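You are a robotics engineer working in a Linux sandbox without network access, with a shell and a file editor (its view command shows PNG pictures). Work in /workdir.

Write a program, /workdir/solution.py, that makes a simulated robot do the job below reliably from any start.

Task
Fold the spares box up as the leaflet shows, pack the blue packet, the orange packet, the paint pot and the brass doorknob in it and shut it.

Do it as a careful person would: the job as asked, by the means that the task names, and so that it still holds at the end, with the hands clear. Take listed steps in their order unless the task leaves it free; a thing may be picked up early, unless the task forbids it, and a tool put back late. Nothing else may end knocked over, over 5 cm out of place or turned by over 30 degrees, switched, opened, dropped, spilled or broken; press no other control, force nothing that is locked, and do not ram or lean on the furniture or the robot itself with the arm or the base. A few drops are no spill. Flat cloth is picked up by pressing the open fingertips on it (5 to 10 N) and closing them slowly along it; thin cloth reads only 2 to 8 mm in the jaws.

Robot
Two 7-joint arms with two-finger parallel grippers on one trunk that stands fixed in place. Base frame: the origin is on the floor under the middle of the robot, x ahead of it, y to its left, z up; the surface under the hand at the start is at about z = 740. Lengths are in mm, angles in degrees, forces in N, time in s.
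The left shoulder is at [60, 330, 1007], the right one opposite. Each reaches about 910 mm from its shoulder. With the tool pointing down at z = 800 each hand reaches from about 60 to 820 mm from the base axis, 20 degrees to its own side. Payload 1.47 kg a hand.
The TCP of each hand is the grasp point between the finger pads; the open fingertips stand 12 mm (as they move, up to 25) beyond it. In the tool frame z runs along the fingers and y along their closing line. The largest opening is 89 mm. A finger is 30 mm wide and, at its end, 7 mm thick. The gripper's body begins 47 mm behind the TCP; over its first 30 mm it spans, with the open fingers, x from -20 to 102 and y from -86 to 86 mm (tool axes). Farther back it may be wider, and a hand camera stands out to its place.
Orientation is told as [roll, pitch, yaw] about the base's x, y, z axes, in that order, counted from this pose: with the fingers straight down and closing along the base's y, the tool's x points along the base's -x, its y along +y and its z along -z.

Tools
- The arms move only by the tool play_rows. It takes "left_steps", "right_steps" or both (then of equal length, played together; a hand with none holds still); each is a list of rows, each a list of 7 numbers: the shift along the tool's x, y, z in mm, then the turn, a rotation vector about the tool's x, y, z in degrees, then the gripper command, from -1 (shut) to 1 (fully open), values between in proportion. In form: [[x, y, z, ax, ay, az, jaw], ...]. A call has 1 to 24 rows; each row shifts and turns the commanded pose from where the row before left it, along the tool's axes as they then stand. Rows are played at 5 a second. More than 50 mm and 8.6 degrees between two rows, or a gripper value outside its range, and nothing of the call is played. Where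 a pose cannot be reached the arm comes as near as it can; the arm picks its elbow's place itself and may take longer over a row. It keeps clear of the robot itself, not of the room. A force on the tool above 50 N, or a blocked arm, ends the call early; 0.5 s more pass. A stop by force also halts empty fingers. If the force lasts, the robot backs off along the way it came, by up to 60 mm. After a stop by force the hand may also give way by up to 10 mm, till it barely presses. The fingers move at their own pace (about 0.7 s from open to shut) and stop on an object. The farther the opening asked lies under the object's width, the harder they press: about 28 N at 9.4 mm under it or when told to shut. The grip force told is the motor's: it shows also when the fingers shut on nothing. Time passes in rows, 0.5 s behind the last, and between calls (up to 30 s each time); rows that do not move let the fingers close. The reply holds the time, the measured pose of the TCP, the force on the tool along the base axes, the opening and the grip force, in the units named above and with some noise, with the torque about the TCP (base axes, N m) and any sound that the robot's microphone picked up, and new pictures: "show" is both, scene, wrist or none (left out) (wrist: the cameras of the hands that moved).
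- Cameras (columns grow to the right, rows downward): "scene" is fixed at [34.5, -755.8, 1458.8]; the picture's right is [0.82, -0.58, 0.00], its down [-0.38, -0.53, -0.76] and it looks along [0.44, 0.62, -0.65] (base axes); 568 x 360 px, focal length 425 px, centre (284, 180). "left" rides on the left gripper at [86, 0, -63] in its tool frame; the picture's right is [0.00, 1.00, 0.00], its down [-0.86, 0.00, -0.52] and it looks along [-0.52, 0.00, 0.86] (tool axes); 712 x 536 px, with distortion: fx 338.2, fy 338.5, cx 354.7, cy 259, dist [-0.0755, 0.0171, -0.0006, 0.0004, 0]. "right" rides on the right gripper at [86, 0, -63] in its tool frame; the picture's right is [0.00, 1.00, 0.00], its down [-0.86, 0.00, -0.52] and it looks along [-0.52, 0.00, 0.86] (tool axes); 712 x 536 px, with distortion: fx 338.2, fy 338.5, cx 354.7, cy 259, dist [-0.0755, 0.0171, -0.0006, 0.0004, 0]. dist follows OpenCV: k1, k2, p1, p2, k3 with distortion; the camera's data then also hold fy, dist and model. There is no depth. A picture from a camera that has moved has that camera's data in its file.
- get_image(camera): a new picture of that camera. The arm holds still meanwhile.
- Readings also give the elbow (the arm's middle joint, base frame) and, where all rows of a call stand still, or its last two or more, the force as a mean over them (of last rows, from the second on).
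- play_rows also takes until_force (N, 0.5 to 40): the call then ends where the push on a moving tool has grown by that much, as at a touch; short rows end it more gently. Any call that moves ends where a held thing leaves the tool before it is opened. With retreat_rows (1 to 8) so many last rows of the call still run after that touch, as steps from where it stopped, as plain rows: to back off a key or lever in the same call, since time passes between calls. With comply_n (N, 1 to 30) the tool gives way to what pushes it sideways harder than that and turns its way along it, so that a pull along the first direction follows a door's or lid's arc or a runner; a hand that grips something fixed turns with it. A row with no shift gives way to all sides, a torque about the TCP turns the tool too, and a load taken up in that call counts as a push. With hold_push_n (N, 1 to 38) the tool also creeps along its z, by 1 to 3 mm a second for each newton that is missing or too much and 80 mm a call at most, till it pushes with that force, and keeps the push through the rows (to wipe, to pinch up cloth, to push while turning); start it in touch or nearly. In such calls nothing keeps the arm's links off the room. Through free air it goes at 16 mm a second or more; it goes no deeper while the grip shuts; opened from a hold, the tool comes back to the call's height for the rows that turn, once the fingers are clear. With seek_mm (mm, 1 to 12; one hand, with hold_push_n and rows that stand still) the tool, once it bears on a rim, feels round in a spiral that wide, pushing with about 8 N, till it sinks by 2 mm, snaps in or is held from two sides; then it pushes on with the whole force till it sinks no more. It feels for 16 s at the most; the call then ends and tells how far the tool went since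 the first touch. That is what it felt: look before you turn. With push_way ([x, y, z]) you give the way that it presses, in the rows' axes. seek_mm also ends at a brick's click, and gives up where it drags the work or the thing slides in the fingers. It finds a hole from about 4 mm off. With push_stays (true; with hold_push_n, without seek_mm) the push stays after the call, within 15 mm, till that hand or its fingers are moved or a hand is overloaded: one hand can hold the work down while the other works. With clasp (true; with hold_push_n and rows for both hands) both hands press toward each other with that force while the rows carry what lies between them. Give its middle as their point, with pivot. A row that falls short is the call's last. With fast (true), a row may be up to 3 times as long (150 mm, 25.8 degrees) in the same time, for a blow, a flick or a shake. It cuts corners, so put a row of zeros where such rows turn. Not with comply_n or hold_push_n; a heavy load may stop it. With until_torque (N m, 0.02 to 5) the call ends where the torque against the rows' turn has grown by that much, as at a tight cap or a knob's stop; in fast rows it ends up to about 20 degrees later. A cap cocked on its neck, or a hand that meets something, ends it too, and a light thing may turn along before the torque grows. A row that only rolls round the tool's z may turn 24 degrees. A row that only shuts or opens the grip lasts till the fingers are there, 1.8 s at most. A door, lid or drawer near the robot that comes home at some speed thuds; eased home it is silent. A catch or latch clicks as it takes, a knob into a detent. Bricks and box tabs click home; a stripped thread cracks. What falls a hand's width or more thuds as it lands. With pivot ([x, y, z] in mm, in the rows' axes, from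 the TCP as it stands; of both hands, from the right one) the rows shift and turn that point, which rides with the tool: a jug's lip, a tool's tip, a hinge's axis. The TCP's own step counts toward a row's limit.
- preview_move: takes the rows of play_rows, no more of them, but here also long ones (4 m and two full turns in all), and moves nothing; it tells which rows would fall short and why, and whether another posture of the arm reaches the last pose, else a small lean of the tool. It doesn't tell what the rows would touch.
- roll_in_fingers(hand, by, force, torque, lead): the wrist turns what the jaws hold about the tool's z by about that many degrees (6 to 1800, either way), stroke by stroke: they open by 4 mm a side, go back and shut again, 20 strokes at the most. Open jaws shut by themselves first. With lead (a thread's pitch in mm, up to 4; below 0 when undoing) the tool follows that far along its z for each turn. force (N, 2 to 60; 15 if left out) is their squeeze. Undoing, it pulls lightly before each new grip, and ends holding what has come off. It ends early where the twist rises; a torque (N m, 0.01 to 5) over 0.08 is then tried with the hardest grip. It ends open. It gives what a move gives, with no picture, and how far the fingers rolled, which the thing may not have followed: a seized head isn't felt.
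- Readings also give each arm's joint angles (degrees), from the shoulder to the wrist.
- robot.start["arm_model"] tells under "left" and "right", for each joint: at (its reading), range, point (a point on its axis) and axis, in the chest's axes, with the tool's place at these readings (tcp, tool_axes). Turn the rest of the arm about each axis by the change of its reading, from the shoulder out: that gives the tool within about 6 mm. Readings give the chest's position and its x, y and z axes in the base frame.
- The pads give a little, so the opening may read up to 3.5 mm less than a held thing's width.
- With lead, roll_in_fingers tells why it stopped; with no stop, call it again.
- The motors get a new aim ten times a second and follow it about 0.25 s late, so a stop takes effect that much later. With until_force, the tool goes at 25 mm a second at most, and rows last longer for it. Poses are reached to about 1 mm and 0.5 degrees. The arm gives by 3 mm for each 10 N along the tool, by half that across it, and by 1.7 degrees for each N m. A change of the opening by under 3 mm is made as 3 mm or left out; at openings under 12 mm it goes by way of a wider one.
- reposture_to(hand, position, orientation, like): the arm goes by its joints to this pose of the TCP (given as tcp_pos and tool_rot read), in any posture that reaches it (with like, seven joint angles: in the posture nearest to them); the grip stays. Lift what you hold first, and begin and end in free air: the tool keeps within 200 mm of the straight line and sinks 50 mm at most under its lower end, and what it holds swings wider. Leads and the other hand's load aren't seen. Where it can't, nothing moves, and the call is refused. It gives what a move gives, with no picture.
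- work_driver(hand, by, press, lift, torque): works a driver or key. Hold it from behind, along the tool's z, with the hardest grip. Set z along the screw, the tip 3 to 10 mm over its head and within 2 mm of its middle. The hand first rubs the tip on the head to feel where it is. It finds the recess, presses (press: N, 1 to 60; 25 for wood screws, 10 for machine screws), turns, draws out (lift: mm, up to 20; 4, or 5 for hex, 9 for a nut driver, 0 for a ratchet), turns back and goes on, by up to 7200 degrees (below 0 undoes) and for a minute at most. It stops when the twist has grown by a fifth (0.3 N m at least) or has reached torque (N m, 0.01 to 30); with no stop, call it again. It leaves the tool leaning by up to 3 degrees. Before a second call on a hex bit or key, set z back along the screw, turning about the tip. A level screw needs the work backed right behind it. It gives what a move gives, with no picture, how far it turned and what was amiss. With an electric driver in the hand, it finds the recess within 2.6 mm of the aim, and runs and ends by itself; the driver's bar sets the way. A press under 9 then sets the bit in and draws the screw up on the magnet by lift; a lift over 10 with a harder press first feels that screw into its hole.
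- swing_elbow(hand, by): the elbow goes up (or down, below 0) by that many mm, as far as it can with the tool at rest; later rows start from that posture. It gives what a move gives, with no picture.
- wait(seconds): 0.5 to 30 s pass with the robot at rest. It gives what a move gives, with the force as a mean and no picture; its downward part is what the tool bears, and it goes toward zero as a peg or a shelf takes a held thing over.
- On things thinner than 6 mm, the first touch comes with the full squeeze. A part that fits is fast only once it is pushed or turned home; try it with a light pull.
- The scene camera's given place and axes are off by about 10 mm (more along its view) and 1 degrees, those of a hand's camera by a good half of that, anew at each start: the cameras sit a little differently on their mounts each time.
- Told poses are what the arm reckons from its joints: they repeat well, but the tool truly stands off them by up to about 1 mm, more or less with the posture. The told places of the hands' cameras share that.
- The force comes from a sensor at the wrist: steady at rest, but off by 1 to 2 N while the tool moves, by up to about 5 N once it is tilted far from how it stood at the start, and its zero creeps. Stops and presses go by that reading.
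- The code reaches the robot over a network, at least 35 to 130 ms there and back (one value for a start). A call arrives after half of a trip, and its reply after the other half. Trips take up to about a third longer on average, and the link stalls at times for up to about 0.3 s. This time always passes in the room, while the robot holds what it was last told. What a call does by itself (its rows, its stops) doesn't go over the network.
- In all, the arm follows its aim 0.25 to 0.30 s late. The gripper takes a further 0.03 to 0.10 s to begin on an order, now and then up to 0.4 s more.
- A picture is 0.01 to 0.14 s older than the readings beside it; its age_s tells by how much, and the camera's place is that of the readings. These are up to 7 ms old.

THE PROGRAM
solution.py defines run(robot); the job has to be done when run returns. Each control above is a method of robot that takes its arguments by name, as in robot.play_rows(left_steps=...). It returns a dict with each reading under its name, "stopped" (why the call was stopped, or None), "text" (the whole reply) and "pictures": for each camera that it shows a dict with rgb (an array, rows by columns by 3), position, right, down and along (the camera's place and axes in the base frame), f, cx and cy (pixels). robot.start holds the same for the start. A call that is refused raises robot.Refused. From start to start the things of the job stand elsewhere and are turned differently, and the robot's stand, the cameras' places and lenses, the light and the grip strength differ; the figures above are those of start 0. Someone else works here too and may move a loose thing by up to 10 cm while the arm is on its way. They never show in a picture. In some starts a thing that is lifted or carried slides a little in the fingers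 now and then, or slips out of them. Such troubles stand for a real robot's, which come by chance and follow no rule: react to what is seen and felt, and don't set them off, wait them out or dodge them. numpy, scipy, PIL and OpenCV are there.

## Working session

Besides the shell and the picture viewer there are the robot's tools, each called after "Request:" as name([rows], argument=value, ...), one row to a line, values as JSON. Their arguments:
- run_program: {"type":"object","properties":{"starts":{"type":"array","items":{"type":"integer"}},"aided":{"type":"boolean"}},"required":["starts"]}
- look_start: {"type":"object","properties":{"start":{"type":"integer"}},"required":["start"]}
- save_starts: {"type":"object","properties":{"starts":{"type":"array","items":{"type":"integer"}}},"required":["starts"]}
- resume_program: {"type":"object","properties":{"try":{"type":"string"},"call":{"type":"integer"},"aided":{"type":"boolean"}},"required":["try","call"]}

Start 0 reads:
t: 0.0
left_tcp_pos: [527.6, 28.2, 994.8]
left_tool_rot: [0.0, 0.0, 0.0]
left_wrist_force: [0.0, 0.0, 0.0]
left_moment: [0.0, 0.0, 0.0]
left_width: 89.0
left_grip_force: 0.0
left_joint angles: [9.6, 17.6, 27.4, 92.1, -8.4, 72.3, -141.6]
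left_elbow: [186.9, 284.0, 1271.9]
right_tcp_pos: [437.6, -454.2, 1081.6]
right_tool_rot: [0.0, -0.1, 0.0]
right_wrist_force: [0.0, 0.0, 0.0]
right_moment: [0.0, 0.0, 0.0]
right_width: 89.0
right_grip_force: 0.2
right_joint angles: [-74.8, -24.4, 45.2, 113.8, 17.2, 84.2, 146.0]
right_elbow: [73.1, -236.0, 1289.0]
chest position: [0.0, -0.1, 1007.1]
chest axes: [[1.0, -0.0002, 0.0], [0.0002, 1.0, 0.0], [0.0, 0.0, 1.0]]
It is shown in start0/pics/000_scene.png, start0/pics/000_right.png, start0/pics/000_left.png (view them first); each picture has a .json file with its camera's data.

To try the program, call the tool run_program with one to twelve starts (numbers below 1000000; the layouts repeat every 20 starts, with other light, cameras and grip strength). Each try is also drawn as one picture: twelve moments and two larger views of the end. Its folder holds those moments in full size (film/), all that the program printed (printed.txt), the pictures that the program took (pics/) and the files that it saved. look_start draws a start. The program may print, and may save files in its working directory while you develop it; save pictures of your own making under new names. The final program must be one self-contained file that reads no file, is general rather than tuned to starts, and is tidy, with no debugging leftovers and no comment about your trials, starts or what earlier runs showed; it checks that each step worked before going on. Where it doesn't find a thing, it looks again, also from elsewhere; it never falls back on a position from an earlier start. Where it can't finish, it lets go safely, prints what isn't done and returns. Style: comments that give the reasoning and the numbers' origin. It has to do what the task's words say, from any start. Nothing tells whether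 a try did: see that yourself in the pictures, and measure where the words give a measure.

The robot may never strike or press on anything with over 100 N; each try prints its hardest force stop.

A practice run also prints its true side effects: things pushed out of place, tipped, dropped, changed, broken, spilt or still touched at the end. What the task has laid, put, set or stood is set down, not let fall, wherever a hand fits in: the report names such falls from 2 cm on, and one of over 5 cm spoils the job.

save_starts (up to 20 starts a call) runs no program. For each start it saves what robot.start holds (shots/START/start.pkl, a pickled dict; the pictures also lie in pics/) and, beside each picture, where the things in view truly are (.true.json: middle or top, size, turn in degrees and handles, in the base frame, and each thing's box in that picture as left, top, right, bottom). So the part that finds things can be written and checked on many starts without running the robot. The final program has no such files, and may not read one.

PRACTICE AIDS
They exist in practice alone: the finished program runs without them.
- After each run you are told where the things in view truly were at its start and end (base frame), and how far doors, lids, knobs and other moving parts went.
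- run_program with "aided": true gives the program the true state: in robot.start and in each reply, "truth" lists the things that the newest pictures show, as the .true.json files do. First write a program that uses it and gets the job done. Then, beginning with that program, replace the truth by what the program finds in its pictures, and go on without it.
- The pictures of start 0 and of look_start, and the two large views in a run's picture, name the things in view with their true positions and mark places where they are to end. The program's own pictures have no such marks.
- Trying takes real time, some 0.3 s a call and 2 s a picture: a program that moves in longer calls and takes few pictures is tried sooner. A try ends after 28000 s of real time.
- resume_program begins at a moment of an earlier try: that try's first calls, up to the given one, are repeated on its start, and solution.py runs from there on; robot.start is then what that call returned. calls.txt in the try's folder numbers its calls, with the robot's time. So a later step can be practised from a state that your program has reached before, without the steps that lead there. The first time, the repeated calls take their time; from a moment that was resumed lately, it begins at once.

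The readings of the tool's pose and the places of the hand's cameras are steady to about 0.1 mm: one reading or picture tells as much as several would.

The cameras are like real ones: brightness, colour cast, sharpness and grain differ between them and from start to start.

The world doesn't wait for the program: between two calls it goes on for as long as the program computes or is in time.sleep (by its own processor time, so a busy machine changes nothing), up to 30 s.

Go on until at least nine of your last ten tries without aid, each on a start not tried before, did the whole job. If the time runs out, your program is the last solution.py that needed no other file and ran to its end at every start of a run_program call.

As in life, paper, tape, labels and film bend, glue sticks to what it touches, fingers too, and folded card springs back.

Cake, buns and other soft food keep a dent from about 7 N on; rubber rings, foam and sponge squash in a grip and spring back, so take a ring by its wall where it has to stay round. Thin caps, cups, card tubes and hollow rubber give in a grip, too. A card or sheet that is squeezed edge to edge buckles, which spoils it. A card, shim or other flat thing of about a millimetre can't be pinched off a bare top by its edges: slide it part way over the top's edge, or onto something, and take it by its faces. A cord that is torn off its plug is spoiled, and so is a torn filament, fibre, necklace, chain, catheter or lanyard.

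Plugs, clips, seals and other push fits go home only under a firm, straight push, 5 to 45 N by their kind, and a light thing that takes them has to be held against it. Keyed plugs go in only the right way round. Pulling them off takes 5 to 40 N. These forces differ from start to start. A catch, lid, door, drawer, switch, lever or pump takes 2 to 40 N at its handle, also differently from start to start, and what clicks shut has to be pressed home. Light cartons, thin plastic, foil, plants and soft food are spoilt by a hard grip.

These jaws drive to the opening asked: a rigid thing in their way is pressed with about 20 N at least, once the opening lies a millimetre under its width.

```bash
cd /workdir; ls -laR . | head -50; cat start0/pics/*.json; nproc; free -g; python3 -V
```

```text
.:
total 16
drwxr-xr-x  4 agent agent 4096 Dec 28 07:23 .
drwxr-xr-x 22 root  root  4096 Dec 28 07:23 ..
drwxr-xr-x  2 agent agent 4096 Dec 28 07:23 pics
drwxr-xr-x  3 agent agent 4096 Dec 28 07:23 start0

./pics:
total 8
drwxr-xr-x 2 agent agent 4096 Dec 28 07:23 .
drwxr-xr-x 4 agent agent 4096 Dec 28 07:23 ..

./start0:
total 12
drwxr-xr-x 3 agent agent 4096 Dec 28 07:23 .
drwxr-xr-x 4 agent agent 4096 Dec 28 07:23 ..
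drwxr-xr-x 2 agent agent 4096 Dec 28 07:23 pics

./start0/pics:
total 1468
drwxr-xr-x 2 agent agent   4096 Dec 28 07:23 .
drwxr-xr-x 3 agent agent   4096 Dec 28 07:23 ..
-rw-r--r-- 1 agent agent    272 Jan  1  1970 000_left.json
-rw-r--r-- 1 agent agent 573315 Jan  1  1970 000_left.png
-rw-r--r-- 1 agent agent    273 Jan  1  1970 000_right.json
-rw-r--r-- 1 agent agent 532426 Jan  1  1970 000_right.png
-rw-r--r-- 1 agent agent    193 Jan  1  1970 000_scene.json
-rw-r--r-- 1 agent agent 372935 Jan  1  1970 000_scene.png
{"position": [440.4, 28.7, 1058.0], "right": [0.0017, 1.0, 0.0004], "down": [0.8556, -0.0016, 0.5176], "along": [0.5176, -0.0005, -0.8556], "f": 338.2, "cx": 354.7, "cy": 259.0, "fy": 338.5, "dist": [-0.0755, 0.0171, -0.0006, 0.0004, 0], "model": "radial", "age_s": 0.128}{"position": [352.1, -454.9, 1145.6], "right": [0.0012, 1.0, 0.0009], "down": [0.8552, -0.0016, 0.5182], "along": [0.5182, 0.0001, -0.8552], "f": 338.2, "cx": 354.7, "cy": 259.0, "fy": 338.5, "dist": [-0.0755, 0.0171, -0.0006, 0.0004, 0], "model": "radial", "age_s": 0.118}{"position": [34.5, -755.8, 1458.8], "right": [0.816, -0.5781, 0.0], "down": [-0.3762, -0.531, -0.7592], "along": [0.4389, 0.6195, -0.6508], "f": 425.4, "cx": 284.0, "cy": 180.0, "age_s": 0.12}2
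               total        used        free      shared  buff/cache   available
Mem:               3           0           3           0           0           3
Swap:              0           0           0
Python 3.13.15
```

View /workdir/start0/pics/000_scene.png

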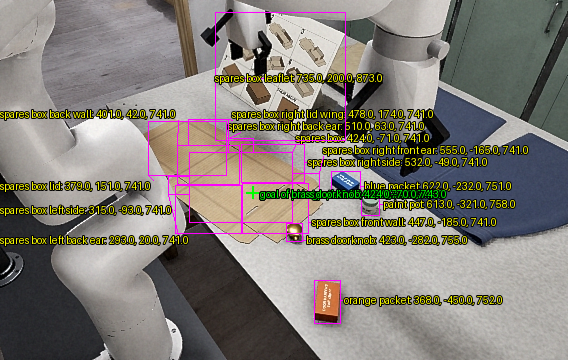

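View /workdir/start0/pics/000_right.png

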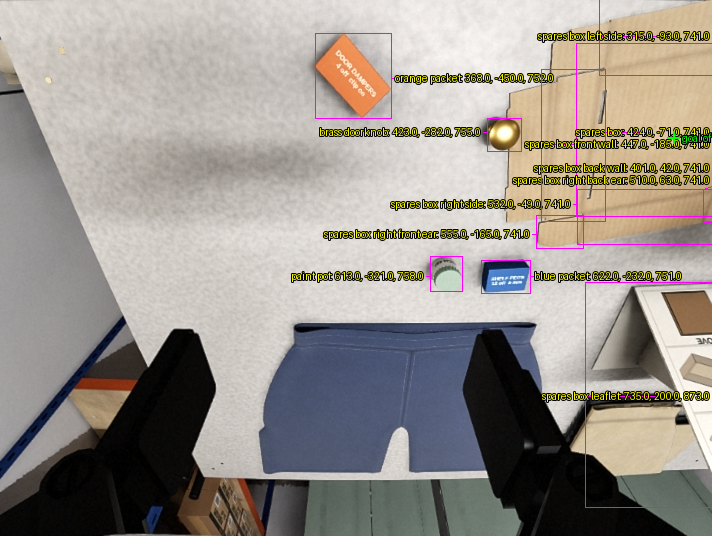

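View /workdir/start0/pics/000_left.png

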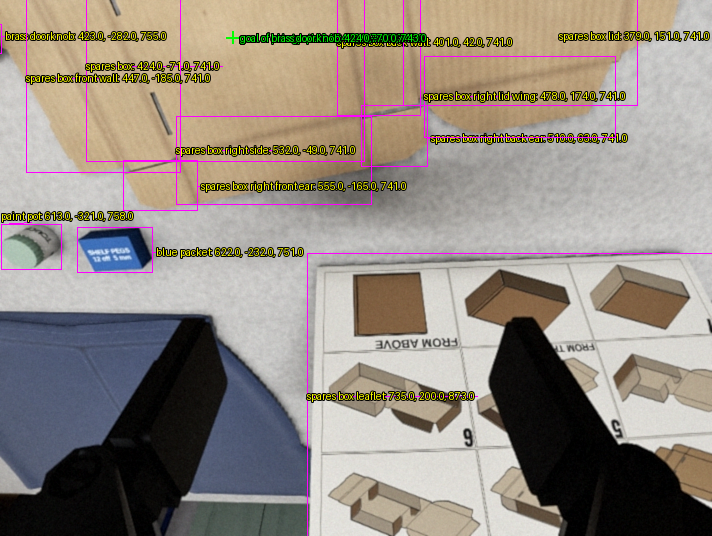

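Request:
save_starts(starts=[0,1,2,3,4,5,6,7,8,9,10,11,12,13,14,15,16,17,18,19])

```text
shots/0: start.pkl, pics/000_scene.true.json, pics/000_right.true.json, pics/000_left.true.json
shots/1: start.pkl, pics/000_scene.true.json, pics/000_right.true.json, pics/000_left.true.json
shots/2: start.pkl, pics/000_scene.true.json, pics/000_right.true.json, pics/000_left.true.json
shots/3: start.pkl, pics/000_scene.true.json, pics/000_right.true.json, pics/000_left.true.json
shots/4: start.pkl, pics/000_scene.true.json, pics/000_right.true.json, pics/000_left.true.json
shots/5: start.pkl, pics/000_scene.true.json, pics/000_right.true.json, pics/000_left.true.json
shots/6: start.pkl, pics/000_scene.true.json, pics/000_right.true.json, pics/000_left.true.json
shots/7: start.pkl, pics/000_scene.true.json, pics/000_right.true.json, pics/000_left.true.json
shots/8: start.pkl, pics/000_scene.true.json, pics/000_right.true.json, pics/000_left.true.json
shots/9: start.pkl, pics/000_scene.true.json, pics/000_right.true.json, pics/000_left.true.json
shots/10: start.pkl, pics/000_scene.true.json, pics/000_right.true.json, pics/000_left.true.json
shots/11: start.pkl, pics/000_scene.true.json, pics/000_right.true.json, pics/000_left.true.json
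shots/12: start.pkl, pics/000_scene.true.json, pics/000_right.true.json, pics/000_left.true.json
shots/13: start.pkl, pics/000_scene.true.json, pics/000_right.true.json, pics/000_left.true.json
shots/14: start.pkl, pics/000_scene.true.json, pics/000_right.true.json, pics/000_left.true.json
shots/15: start.pkl, pics/000_scene.true.json, pics/000_right.true.json, pics/000_left.true.json
shots/16: start.pkl, pics/000_scene.true.json, pics/000_right.true.json, pics/000_left.true.json
shots/17: start.pkl, pics/000_scene.true.json, pics/000_right.true.json, pics/000_left.true.json
shots/18: start.pkl, pics/000_scene.true.json, pics/000_right.true.json, pics/000_left.true.json
shots/19: start.pkl, pics/000_scene.true.json, pics/000_right.true.json, pics/000_left.true.json
```

```bash
cd /workdir; ls -R shots/0; cat shots/0/pics/000_scene.true.json; echo; python3 -c "
import pickle
d=pickle.load(open('shots/0/start.pkl','rb'))
for k,v in d.items():
    if k=='pictures':
        for c,p in v.items(): print(c,{a:(b if a!='rgb' else b.shape) for a,b in p.items()})
    else: print(k,':',v)
"; pip list 2>/dev/null
```

```text
shots/0:
pics
start.pkl

shots/0/pics:
000_left.json
000_left.png
000_left.true.json
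000_right.json
000_right.png
000_right.true.json
000_scene.json
000_scene.png
000_scene.true.json
{"time_s": 0.0, "things": [{"name": "spares box", "centre": [424.0, -71.0, 741.0], "size": [173.0, 183.0, 3.0], "yaw": 11.0, "tilt": 0, "foot_top_z": [740.0, 743.0], "box": [189, 152, 292, 222]}, {"name": "blue packet", "centre": [622.0, -232.0, 751.0], "size": [58.0, 40.0, 22.0], "yaw": 94.0, "tilt": 0, "foot_top_z": [740.0, 762.0], "box": [331, 171, 360, 196]}, {"name": "spares box inside", "top": [424.0, -70.0, 743.0], "size": [146.0, 146.0], "yaw": 11.0}, {"name": "orange packet", "centre": [368.0, -450.0, 752.0], "size": [70.0, 42.0, 24.0], "yaw": 44.0, "tilt": 0, "foot_top_z": [740.0, 764.0], "box": [314, 280, 340, 323]}, {"name": "paint pot", "centre": [613.0, -321.0, 758.0], "size": [37.0, 37.0, 36.0], "yaw": -11.0, "tilt": 0, "foot_top_z": [740.0, 776.0], "box": [361, 193, 379, 215]}, {"name": "brass doorknob", "centre": [423.0, -282.0, 755.0], "size": [34.0, 34.0, 30.0], "yaw": -98.0, "tilt": 0, "foot_top_z": [740.0, 770.0], "box": [286, 223, 302, 241]}, {"name": "spares box right back ear", "centre": [510.0, 63.0, 741.0], "handles": [[501.0, 83.0, 741.0]], "moves": "turns", "axis": [0.98, 0.2, 0.0], "pivot": [516.0, 37.0, 741.0], "now": 0.0, "shut_open": [90.0, 0.0], "box": [228, 138, 253, 152]}, {"name": "spares box right side", "centre": [532.0, -49.0, 741.0], "moves": "turns", "axis": [0.2, -0.98, 0.0], "pivot": [509.0, -54.0, 741.0], "now": 0.0, "shut_open": [90.0, 0.0], "box": [241, 144, 304, 182]}, {"name": "spares box back wall", "centre": [401.0, 42.0, 741.0], "moves": "turns", "axis": [0.98, 0.2, 0.0], "pivot": [406.0, 19.0, 741.0], "now": -0.0, "shut_open": [90.0, 0.0], "box": [177, 145, 239, 184]}, {"name": "spares box right lid wing", "centre": [478.0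, 174.0, 741.0], "handles": [[488.0, 187.0, 741.0]], "moves": "turns", "axis": [0.2, -0.98, 0.0], "pivot": [460.0, 167.0, 741.0], "now": 0.0, "shut_open": [90.0, 0.0], "box": [188, 119, 228, 145]}, {"name": "spares box leaflet", "centre": [735.0, 200.0, 873.0], "size": [420.0, 193.0, 265.0], "yaw": -88.0, "tilt": 0, "foot_top_z": [740.0, 1005.0], "box": [215, 12, 345, 140]}, {"name": "spares box lid", "centre": [379.0, 151.0, 741.0], "moves": "turns", "axis": [0.98, 0.2, 0.0], "pivot": [396.0, 66.0, 741.0], "now": 0.0, "shut_open": [90.0, 0.0], "box": [148, 121, 226, 175]}, {"name": "spares box right front ear", "centre": [555.0, -165.0, 741.0], "handles": [[556.0, -188.0, 741.0]], "moves": "turns", "axis": [-0.98, -0.2, 0.0], "pivot": [550.0, -136.0, 741.0], "now": -0.0, "shut_open": [90.0, 0.0], "box": [292, 173, 319, 193]}, {"name": "spares box front wall", "centre": [447.0, -185.0, 741.0], "moves": "turns", "axis": [-0.98, -0.2, 0.0], "pivot": [442.0, -161.0, 741.0], "now": -0.0, "shut_open": [90.0, 0.0], "box": [242, 183, 308, 233]}, {"name": "spares box left back ear", "centre": [293.0, 20.0, 741.0], "handles": [[298.0, 42.0, 741.0]], "moves": "turns", "axis": [0.98, 0.2, 0.0], "pivot": [298.0, -7.0, 741.0], "now": 0.0, "shut_open": [90.0, 0.0], "box": [168, 176, 189, 194]}, {"name": "spares box left side", "centre": [315.0, -93.0, 741.0], "moves": "turns", "axis": [-0.2, 0.98, 0.0], "pivot": [339.0, -88.0, 741.0], "now": 0.0, "shut_open": [90.0, 0.0], "box": [175, 185, 241, 233]}]}
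stopped : None
text : t: 0.0
left_tcp_pos: [527.6, 28.2, 994.8]
left_tool_rot: [0.0, 0.0, 0.0]
left_wrist_force: [0.0, 0.0, 0.0]
left_moment: [0.0, 0.0, 0.0]
left_width: 89.0
left_grip_force: 0.0
left_joint angles: [9.6, 17.6, 27.4, 92.1, -8.4, 72.3, -141.6]
left_elbow: [186.9, 284.0, 1271.9]
right_tcp_pos: [437.6, -454.2, 1081.6]
right_tool_rot: [0.0, -0.1, 0.0]
right_wrist_force: [0.0, 0.0, 0.0]
right_moment: [0.0, 0.0, 0.0]
right_width: 89.0
right_grip_force: 0.2
right_joint angles: [-74.8, -24.4, 45.2, 113.8, 17.2, 84.2, 146.0]
right_elbow: [73.1, -236.0, 1289.0]
chest position: [0.0, -0.1, 1007.1]
chest axes: [[1.0, -0.0002, 0.0], [0.0002, 1.0, 0.0], [0.0, 0.0, 1.0]]
t : 0.0
left_tcp_pos : [527.6, 28.2, 994.8]
left_tool_rot : [0.0, 0.0, 0.0]
left_wrist_force : [0.0, 0.0, 0.0]
left_moment : [0.0, 0.0, 0.0]
left_width : 89.0
left_grip_force : 0.0
left_joint angles : [9.6, 17.6, 27.4, 92.1, -8.4, 72.3, -141.6]
left_elbow : [186.9, 284.0, 1271.9]
right_tcp_pos : [437.6, -454.2, 1081.6]
right_tool_rot : [0.0, -0.1, 0.0]
right_wrist_force : [0.0, 0.0, 0.0]
right_moment : [0.0, 0.0, 0.0]
right_width : 89.0
right_grip_force : 0.2
right_joint angles : [-74.8, -24.4, 45.2, 113.8, 17.2, 84.2, 146.0]
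right_elbow : [73.1, -236.0, 1289.0]
chest position : [0.0, -0.1, 1007.1]
chest axes : [[1.0, -0.0002, 0.0], [0.0002, 1.0, 0.0], [0.0, 0.0, 1.0]]
scene {'position': array([  34.5, -755.8, 1458.8]), 'right': array([ 0.816 , -0.5781,  0.    ]), 'down': array([-0.3762, -0.531 , -0.7592]), 'along': array([ 0.4389,  0.6195, -0.6508]), 'f': 425.4, 'cx': 284.0, 'cy': 180.0, 'age_s': 0.12, 'rgb': (360, 568, 3)}
right {'position': array([ 352.1, -454.9, 1145.6]), 'right': array([1.2e-03, 1.0e+00, 9.0e-04]), 'down': array([ 0.8552, -0.0016,  0.5182]), 'along': array([ 5.182e-01,  1.000e-04, -8.552e-01]), 'f': 338.2, 'cx': 354.7, 'cy': 259.0, 'fy': 338.5, 'dist': array([-0.0755,  0.0171, -0.0006,  0.0004,  0.    ]), 'model': 'radial', 'age_s': 0.118, 'rgb': (536, 712, 3)}
left {'position': array([ 440.4,   28.7, 1058. ]), 'right': array([1.7e-03, 1.0e+00, 4.0e-04]), 'down': array([ 0.8556, -0.0016,  0.5176]), 'along': array([ 5.176e-01, -5.000e-04, -8.556e-01]), 'f': 338.2, 'cx': 354.7, 'cy': 259.0, 'fy': 338.5, 'dist': array([-0.0755,  0.0171, -0.0006,  0.0004,  0.    ]), 'model': 'radial', 'age_s': 0.128, 'rgb': (536, 712, 3)}
arm_model : {'left': {'at': [9.56, 17.58, 27.43, 92.11, -8.4, 72.35, -141.56], 'range': [[-175.0, 175.0], [-116.0, 118.0], [-175.0, 175.0], [-3.0, 181.0], [-175.0, 175.0], [-95.0, 178.0], [-175.0, 175.0]], 'point': [[60.0, 330.0, 0.0], [60.0, 330.0, 0.0], [147.3, 315.3, 279.3], [187.1, 284.1, 265.2], [467.9, 75.6, 234.5], [467.9, 75.6, 234.5], [527.5, 28.3, 137.5]], 'axis': [[0.0, 0.0, -1.0], [0.166, 0.9861, 0.0], [-0.2979, 0.0501, -0.9533], [0.5804, 0.8023, -0.1392], [-0.7464, 0.5925, 0.303], [0.6218, 0.7832, 0.0], [-0.0002, 0.0001, 1.0]], 'slides': [False, False, False, False, False, False, False], 'tcp': [527.5, 28.3, -12.3], 'tool_axes': [[-1.0, 0.0001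, -0.0002], [0.0001, 1.0, -0.0001], [0.0002, -0.0001, -1.0]]}, 'right': {'at': [-74.76, -24.42, 45.2, 113.77, 17.21, 84.18, 145.98], 'range': [[-175.0, 175.0], [-116.0, 118.0], [-175.0, 175.0], [-3.0, 181.0], [-175.0, 175.0], [-95.0, 178.0], [-175.0, 175.0]], 'point': [[60.0, -330.0, 0.0], [60.0, -330.0, 0.0], [28.2, -213.1, 266.8], [73.0, -235.8, 282.1], [374.4, -411.7, 321.4], [374.4, -411.7, 321.4], [437.5, -454.2, 224.4]], 'axis': [[0.0, 0.0, 1.0], [0.9648, 0.2629, 0.0], [-0.1087, 0.3989, 0.9105], [0.5099, 0.8086, -0.2934], [0.8247, -0.5565, -0.1005], [0.5595, 0.8289, 0.001], [0.0013, 0.0003, -1.0]], 'slides': [False, False, False, False, False, False, False], 'tcp': [437.7, -454.1, 74.6], 'tool_axes': [[-1.0, 0.0, -0.0013], [0.0, 1.0, 0.0003], [0.0013, 0.0003, -1.0]]}}
```

```bash
cd /workdir; python3 -c "
import json,glob
for s in range(20):
    th={}
    for c in ['scene','left','right']:
        for t in json.load(open(f'shots/{s}/pics/000_{c}.true.json'))['things']:
            th[t['name']]=t
    print('---',s)
    for n,t in th.items():
        if 'moves' in t: continue
        print('  ',n,t.get('centre',t.get('top')),t.get('size'),t.get('yaw'),t.get('tilt'))
    print('  ',[n.replace('spares box ','') for n,t in th.items() if 'moves' in t])
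"
python3 -c "
import pickle,cv2,numpy as np
ims=[]
for s in range(20):
    d=pickle.load(open(f'/workdir/shots/{s}/start.pkl','rb'))
    ims.append(d['pictures']['scene']['rgb'])
    print(s,d['left_tcp_pos'],d['left_tool_rot'],d['right_tcp_pos'],d['right_tool_rot'],d['pictures']['scene']['position'],d['chest position'])
for k in range(2):
    rows=[np.hstack([cv2.resize(i,(568,360)) for i in (ims[k*10:k*10+10]+ims[:2])[r*3:r*3+3]]) for r in range(4)]
    cv2.imwrite(f'/workdir/m{k}.png',np.vstack(rows)[:,:,::-1])
"
```

```text
--- 0
   spares box [424.0, -71.0, 741.0] [173.0, 183.0, 3.0] 11.0 0
   blue packet [622.0, -232.0, 751.0] [58.0, 40.0, 22.0] 94.0 0
   spares box inside [424.0, -70.0, 743.0] [146.0, 146.0] 11.0 None
   orange packet [368.0, -450.0, 752.0] [70.0, 42.0, 24.0] 44.0 0
   paint pot [613.0, -321.0, 758.0] [37.0, 37.0, 36.0] -11.0 0
   brass doorknob [423.0, -282.0, 755.0] [34.0, 34.0, 30.0] -98.0 0
   spares box leaflet [735.0, 200.0, 873.0] [420.0, 193.0, 265.0] -88.0 0
   ['right back ear', 'right side', 'back wall', 'right lid wing', 'lid', 'right front ear', 'front wall', 'left back ear', 'left side']
--- 1
   spares box [384.0, -38.0, 741.0] [173.0, 183.0, 3.0] 16.0 0
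   blue packet [607.0, -370.0, 751.0] [58.0, 40.0, 22.0] 95.0 0
   spares box inside [384.0, -37.0, 743.0] [146.0, 146.0] 16.0 None
   orange packet [577.0, -211.0, 752.0] [70.0, 42.0, 24.0] 144.0 0
   paint pot [505.0, -300.0, 758.0] [37.0, 37.0, 36.0] 154.0 0
   brass doorknob [416.0, -390.0, 755.0] [34.0, 34.0, 30.0] 128.0 0
   ['right side', 'right front ear', 'right back ear', 'front wall', 'back wall', 'wall top', 'inner wall', 'left side', 'left front ear', 'left back ear']
--- 2
   spares box [411.0, 221.0, 741.0] [173.0, 183.0, 3.0] 12.0 0
   blue packet [433.0, -122.0, 751.0] [58.0, 40.0, 22.0] -156.0 0
   spares box inside [411.0, 223.0, 743.0] [146.0, 146.0] 12.0 None
   orange packet [338.0, -240.0, 752.0] [70.0, 42.0, 24.0] 81.0 0
   paint pot [261.0, -43.0, 758.0] [37.0, 37.0, 36.0] 67.0 0
   brass doorknob [339.0, -99.0, 755.0] [34.0, 34.0, 30.0] -16.0 0
   ['front wall', 'left side', 'right side', 'back wall', 'wall top', 'inner wall', 'left front ear', 'right front ear', 'left back ear', 'right back ear']
--- 3
   spares box [484.0, -136.0, 741.0] [173.0, 183.0, 3.0] 27.0 0
   blue packet [485.0, -519.0, 751.0] [58.0, 40.0, 22.0] -165.0 0
   spares box inside [483.0, -135.0, 743.0] [146.0, 146.0] 27.0 None
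   orange packet [407.0, -416.0, 752.0] [70.0, 42.0, 24.0] 46.0 0
   paint pot [573.0, -592.0, 758.0] [37.0, 37.0, 36.0] 27.0 0
   brass doorknob [521.0, -420.0, 755.0] [34.0, 34.0, 30.0] 72.0 0
   ['back wall', 'right back ear', 'lid', 'right side', 'left back ear', 'right lid wing', 'left side', 'left lid wing', 'left front ear', 'front wall']
--- 4
   spares box [361.0, 74.0, 741.0] [173.0, 183.0, 3.0] 3.0 0
   blue packet [402.0, -390.0, 751.0] [58.0, 40.0, 22.0] 38.0 0
   spares box inside [361.0, 76.0, 743.0] [146.0, 146.0] 3.0 None
   orange packet [581.0, -309.0, 752.0] [70.0, 42.0, 24.0] 142.0 0
   paint pot [476.0, -292.0, 758.0] [37.0, 37.0, 36.0] -107.0 0
   brass doorknob [450.0, -218.0, 755.0] [34.0, 34.0, 30.0] 112.0 0
   ['right front ear', 'right side', 'front wall', 'wall top', 'inner wall', 'right back ear', 'left front ear', 'back wall', 'left side', 'left back ear']
--- 5
   spares box [340.0, 207.0, 741.0] [173.0, 183.0, 3.0] -1.0 0
   blue packet [424.0, -98.0, 751.0] [58.0, 40.0, 22.0] -25.0 0
   spares box inside [340.0, 209.0, 743.0] [146.0, 146.0] -1.0 None
   orange packet [509.0, -212.0, 752.0] [70.0, 42.0, 24.0] 174.0 0
   paint pot [317.0, -47.0, 758.0] [37.0, 37.0, 36.0] 171.0 0
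   brass doorknob [257.0, -86.0, 755.0] [34.0, 34.0, 30.0] 62.0 0
   spares box leaflet [632.0, 421.0, 873.0] [420.0, 193.0, 265.0] -80.0 0
   ['right side', 'right front ear', 'right back ear', 'front wall', 'back wall', 'wall top', 'inner wall', 'left side', 'left front ear']
--- 6
   spares box [412.0, 110.0, 741.0] [173.0, 183.0, 3.0] 4.0 0
   blue packet [434.0, -324.0, 751.0] [58.0, 40.0, 22.0] 18.0 0
   spares box inside [412.0, 112.0, 743.0] [146.0, 146.0] 4.0 None
   orange packet [430.0, -229.0, 752.0] [70.0, 42.0, 24.0] -52.0 0
   paint pot [245.0, -61.0, 758.0] [37.0, 37.0, 36.0] 38.0 0
   brass doorknob [261.0, -203.0, 755.0] [34.0, 34.0, 30.0] -50.0 0
   ['right side', 'front wall', 'right front ear', 'wall top', 'inner wall', 'back wall', 'left side', 'right back ear', 'left front ear', 'left back ear']
--- 7
   spares box [349.0, 213.0, 741.0] [173.0, 183.0, 3.0] 10.0 0
   blue packet [403.0, -170.0, 751.0] [58.0, 40.0, 22.0] 3.0 0
   spares box inside [349.0, 215.0, 743.0] [146.0, 146.0] 10.0 None
   orange packet [346.0, -52.0, 752.0] [70.0, 42.0, 24.0] 12.0 0
   paint pot [476.0, -149.0, 758.0] [37.0, 37.0, 36.0] -80.0 0
   brass doorknob [582.0, -33.0, 755.0] [34.0, 34.0, 30.0] 61.0 0
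   ['right side', 'right front ear', 'front wall', 'wall top', 'right back ear', 'back wall', 'inner wall', 'left side', 'left front ear', 'left back ear']
--- 8
   spares box [374.0, 136.0, 741.0] [173.0, 183.0, 3.0] 8.0 0
   blue packet [351.0, -160.0, 751.0] [58.0, 40.0, 22.0] -74.0 0
   spares box inside [374.0, 137.0, 743.0] [146.0, 146.0] 8.0 None
   orange packet [310.0, -248.0, 752.0] [70.0, 42.0, 24.0] 153.0 0
   paint pot [246.0, -54.0, 758.0] [37.0, 37.0, 36.0] -19.0 0
   brass doorknob [338.0, -87.0, 755.0] [34.0, 34.0, 30.0] 57.0 0
   ['right side', 'right back ear', 'back wall', 'right front ear', 'front wall', 'wall top', 'left side', 'left back ear', 'inner wall', 'right lid wing']
--- 9
   spares box [382.0, 44.0, 741.0] [173.0, 183.0, 3.0] 16.0 0
   blue packet [366.0, -435.0, 751.0] [58.0, 40.0, 22.0] 6.0 0
   spares box inside [382.0, 45.0, 743.0] [146.0, 146.0] 16.0 None
   orange packet [473.0, -287.0, 752.0] [70.0, 42.0, 24.0] -32.0 0
   paint pot [401.0, -204.0, 758.0] [37.0, 37.0, 36.0] -29.0 0
   brass doorknob [350.0, -277.0, 755.0] [34.0, 34.0, 30.0] -111.0 0
   spares box leaflet [698.0, 191.0, 873.0] [420.0, 193.0, 265.0] -92.0 0
   ['right front ear', 'right side', 'front wall', 'wall top', 'inner wall', 'left front ear', 'right back ear', 'left side', 'back wall']
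--- 10
   spares box [329.0, 220.0, 741.0] [173.0, 183.0, 3.0] 2.0 0
   blue packet [401.0, -95.0, 751.0] [58.0, 40.0, 22.0] 9.0 0
   spares box inside [328.0, 222.0, 743.0] [146.0, 146.0] 2.0 None
   orange packet [458.0, -276.0, 752.0] [70.0, 42.0, 24.0] 106.0 0
   paint pot [296.0, -163.0, 758.0] [37.0, 37.0, 36.0] -15.0 0
   brass doorknob [275.0, -232.0, 755.0] [34.0, 34.0, 30.0] 76.0 0
   ['right side', 'right front ear', 'front wall', 'right back ear', 'wall top', 'back wall', 'inner wall', 'left side', 'left front ear', 'left back ear']
--- 11
   spares box [411.0, 55.0, 741.0] [173.0, 183.0, 3.0] 19.0 0
   blue packet [486.0, -296.0, 751.0] [58.0, 40.0, 22.0] 27.0 0
   spares box inside [411.0, 56.0, 743.0] [146.0, 146.0] 19.0 None
   orange packet [467.0, -187.0, 752.0] [70.0, 42.0, 24.0] -34.0 0
   paint pot [432.0, -425.0, 758.0] [37.0, 37.0, 36.0] 154.0 0
   brass doorknob [285.0, -185.0, 755.0] [34.0, 34.0, 30.0] 65.0 0
   ['front wall', 'wall top', 'right front ear', 'right side', 'inner wall', 'left front ear', 'left side', 'back wall', 'right back ear', 'left back ear']
--- 12
   spares box [400.0, 136.0, 741.0] [173.0, 183.0, 3.0] 23.0 0
   blue packet [466.0, -208.0, 751.0] [58.0, 40.0, 22.0] 70.0 0
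   spares box inside [400.0, 138.0, 743.0] [146.0, 146.0] 23.0 None
   orange packet [262.0, -276.0, 752.0] [70.0, 42.0, 24.0] 84.0 0
   paint pot [533.0, -169.0, 758.0] [37.0, 37.0, 36.0] -161.0 0
   brass doorknob [366.0, -118.0, 755.0] [34.0, 34.0, 30.0] -68.0 0
   ['left side', 'front wall', 'left front ear', 'wall top', 'inner wall', 'right side', 'back wall', 'left back ear', 'right front ear', 'right back ear']
--- 13
   spares box [386.0, 21.0, 741.0] [173.0, 183.0, 3.0] -28.0 0
   blue packet [297.0, -275.0, 751.0] [58.0, 40.0, 22.0] -37.0 0
   spares box inside [387.0, 22.0, 743.0] [146.0, 146.0] -28.0 None
   orange packet [396.0, -316.0, 752.0] [70.0, 42.0, 24.0] -40.0 0
   paint pot [446.0, -419.0, 758.0] [37.0, 37.0, 36.0] 16.0 0
   brass doorknob [564.0, -181.0, 755.0] [34.0, 34.0, 30.0] 78.0 0
   ['right side', 'right back ear', 'back wall', 'right front ear', 'front wall', 'left side', 'left back ear', 'right lid wing', 'wall top', 'lid']
--- 14
   spares box [389.0, 170.0, 741.0] [173.0, 183.0, 3.0] -8.0 0
   blue packet [266.0, -100.0, 751.0] [58.0, 40.0, 22.0] 7.0 0
   spares box inside [389.0, 171.0, 743.0] [146.0, 146.0] -8.0 None
   orange packet [421.0, -226.0, 752.0] [70.0, 42.0, 24.0] -11.0 0
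   paint pot [277.0, -198.0, 758.0] [37.0, 37.0, 36.0] 9.0 0
   brass doorknob [397.0, -78.0, 755.0] [34.0, 34.0, 30.0] -39.0 0
   ['right side', 'right front ear', 'front wall', 'wall top', 'right back ear', 'back wall', 'inner wall', 'left side', 'left front ear', 'left back ear']
--- 15
   spares box [398.0, 208.0, 741.0] [173.0, 183.0, 3.0] 14.0 0
   blue packet [317.0, -295.0, 751.0] [58.0, 40.0, 22.0] -63.0 0
   spares box inside [397.0, 210.0, 743.0] [146.0, 146.0] 14.0 None
   orange packet [472.0, -150.0, 752.0] [70.0, 42.0, 24.0] -89.0 0
   paint pot [297.0, -193.0, 758.0] [37.0, 37.0, 36.0] -4.0 0
   brass doorknob [411.0, -43.0, 755.0] [34.0, 34.0, 30.0] 11.0 0
   ['front wall', 'wall top', 'right front ear', 'inner wall', 'right side', 'left front ear', 'left side', 'back wall', 'right back ear', 'left back ear']
--- 16
   spares box [448.0, -17.0, 741.0] [173.0, 183.0, 3.0] 21.0 0
   blue packet [481.0, -375.0, 751.0] [58.0, 40.0, 22.0] 169.0 0
   spares box inside [447.0, -16.0, 743.0] [146.0, 146.0] 21.0 None
   orange packet [652.0, -366.0, 752.0] [70.0, 42.0, 24.0] 74.0 0
   paint pot [406.0, -273.0, 758.0] [37.0, 37.0, 36.0] -6.0 0
   brass doorknob [499.0, -309.0, 755.0] [34.0, 34.0, 30.0] 31.0 0
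   ['right side', 'front wall', 'left side', 'back wall', 'wall top', 'right front ear', 'right back ear', 'inner wall', 'left front ear', 'left back ear']
--- 17
   spares box [375.0, 12.0, 741.0] [173.0, 183.0, 3.0] 15.0 0
   blue packet [580.0, -334.0, 751.0] [58.0, 40.0, 22.0] 44.0 0
   spares box inside [375.0, 14.0, 743.0] [146.0, 146.0] 15.0 None
   orange packet [617.0, -209.0, 752.0] [70.0, 42.0, 24.0] -159.0 0
   paint pot [370.0, -455.0, 758.0] [37.0, 37.0, 36.0] -144.0 0
   brass doorknob [425.0, -243.0, 755.0] [34.0, 34.0, 30.0] 66.0 0
   ['right side', 'right back ear', 'back wall', 'right front ear', 'front wall', 'wall top', 'left side', 'right lid wing', 'inner wall', 'left back ear']
--- 18
   spares box [349.0, 135.0, 741.0] [173.0, 183.0, 3.0] 0.0 0
   blue packet [279.0, -123.0, 751.0] [58.0, 40.0, 22.0] -144.0 0
   spares box inside [349.0, 136.0, 743.0] [146.0, 146.0] 0.0 None
   orange packet [334.0, -225.0, 752.0] [70.0, 42.0, 24.0] 112.0 0
   paint pot [584.0, -5.0, 758.0] [37.0, 37.0, 36.0] 165.0 0
   brass doorknob [359.0, -305.0, 755.0] [34.0, 34.0, 30.0] 105.0 0
   ['front wall', 'wall top', 'right front ear', 'inner wall', 'right side', 'left front ear', 'left side', 'back wall', 'right back ear', 'left back ear']
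--- 19
   spares box [401.0, 130.0, 741.0] [173.0, 183.0, 3.0] -3.0 0
   blue packet [417.0, -248.0, 751.0] [58.0, 40.0, 22.0] -38.0 0
   spares box inside [401.0, 131.0, 743.0] [146.0, 146.0] -3.0 None
   orange packet [430.0, -153.0, 752.0] [70.0, 42.0, 24.0] 78.0 0
   paint pot [319.0, -167.0, 758.0] [37.0, 37.0, 36.0] 146.0 0
   brass doorknob [321.0, -76.0, 755.0] [34.0, 34.0, 30.0] 140.0 0
   ['right side', 'right front ear', 'front wall', 'wall top', 'right back ear', 'inner wall', 'back wall', 'left side', 'left front ear', 'left back ear']
0 [527.6, 28.2, 994.8] [0.0, 0.0, 0.0] [437.6, -454.2, 1081.6] [0.0, -0.1, 0.0] [  34.5 -755.8 1458.8] [0.0, -0.1, 1007.1]
1 [462.3, -22.2, 1004.6] [0.0, 0.0, 0.0] [443.0, -463.3, 1016.4] [0.0, 0.0, 0.0] [  36.2 -873.3 1086.4] [0.0, -0.0, 1007.0]
2 [412.9, 209.2, 1055.4] [0.0, 0.0, 0.0] [442.9, -133.1, 1026.7] [0.0, 0.0, 0.0] [  41.9 -307.7 1661.1] [-0.1, 0.1, 1007.2]
3 [462.1, -30.6, 979.7] [0.0, -0.1, 0.0] [282.2, -418.4, 995.6] [0.0, 0.1, 0.1] [ 314.   562.1 1488.1] [0.0, -0.0, 1006.8]
4 [462.9, -4.1, 1067.1] [0.0, 0.0, 0.0] [462.2, -433.4, 1030.9] [0.0, 0.1, 0.0] [-8.0000e-01  6.8380e+02  1.4564e+03] [0.0, -0.2, 1007.0]
5 [419.7, 194.6, 1056.9] [0.1, 0.0, -0.1] [445.8, -123.8, 1041.1] [0.0, 0.0, 0.0] [  62.8  909.8 1406.6] [-0.1, -0.0, 1006.9]
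6 [455.1, 84.0, 993.5] [-0.1, 0.0, 0.0] [406.1, -222.4, 1082.6] [0.0, 0.0, 0.0] [-175.4 -416.3 1594.7] [-0.0, -0.0, 1006.9]
7 [417.6, 198.9, 1025.2] [0.0, 0.0, -0.1] [428.0, -176.5, 1070.7] [0.0, -0.1, 0.0] [  52.9  889.1 1357.5] [0.1, 0.0, 1007.1]
8 [433.1, 161.9, 1025.4] [-0.2, 0.1, 0.1] [421.6, -298.7, 1025.3] [0.1, 0.0, 0.2] [ 117.7  896.4 1491.9] [0.1, 0.0, 1007.1]
9 [462.7, 0.4, 998.4] [0.0, 0.0, 0.0] [408.3, -493.8, 1053.3] [0.0, 0.0, 0.0] [ 226.4  608.2 1576.3] [-0.0, -0.1, 1007.0]
10 [418.9, 197.0, 1081.6] [0.1, 0.0, 0.0] [457.5, -257.5, 1006.4] [0.0, 0.0, 0.0] [ 144.4  965.3 1412. ] [0.0, -0.1, 1007.1]
11 [462.6, 8.4, 979.0] [0.0, 0.0, 0.0] [409.2, -428.5, 1058.0] [0.0, 0.0, 0.0] [ 277.2  855.6 1405.9] [0.1, 0.1, 1007.1]
12 [380.9, 91.2, 1063.7] [0.0, 0.0, 0.0] [387.5, -254.7, 1081.5] [0.0, -0.2, -0.2] [-214.4 -427.1 1527.7] [0.0, 0.1, 1007.1]
13 [462.3, 24.7, 1017.8] [0.0, 0.0, 0.0] [420.7, -483.1, 1076.3] [0.0, 0.1, -0.1] [   9.8  742.7 1398.7] [0.1, 0.0, 1007.1]
14 [441.6, 137.8, 1017.9] [0.0, 0.0, 0.0] [412.3, -209.0, 1038.7] [0.0, -0.1, 0.0] [   4.9 -347.1 1651.6] [-0.1, -0.2, 1007.0]
15 [441.1, 138.8, 1029.5] [0.0, 0.0, -0.1] [497.3, -256.6, 996.0] [0.0, 0.0, -0.1] [-100.6 -313.7 1677.2] [0.0, -0.1, 1006.8]
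16 [462.2, -20.0, 1035.9] [0.0, 0.0, 0.0] [452.0, -466.9, 974.4] [0.0, 0.0, 0.0] [ 384.9  649.7 1485.9] [0.1, -0.0, 1007.0]
17 [459.6, 56.8, 991.7] [-0.1, -0.1, 0.0] [424.7, -383.3, 1060.6] [0.0, 0.0, 0.0] [ 235.7  681.3 1506.4] [0.1, 0.0, 1007.0]
18 [388.2, 51.0, 1064.5] [0.0, 0.0, 0.0] [447.4, -336.7, 1004.4] [0.1, 0.1, 0.0] [ 116.5  960.7 1397.6] [-0.0, -0.1, 1007.0]
19 [483.5, 90.5, 1016.5] [0.0, 0.0, 0.0] [403.7, -226.0, 1081.8] [0.1, 0.0, -0.1] [ -92.5 -342.1 1613.7] [-0.0, 0.1, 1007.0]
```

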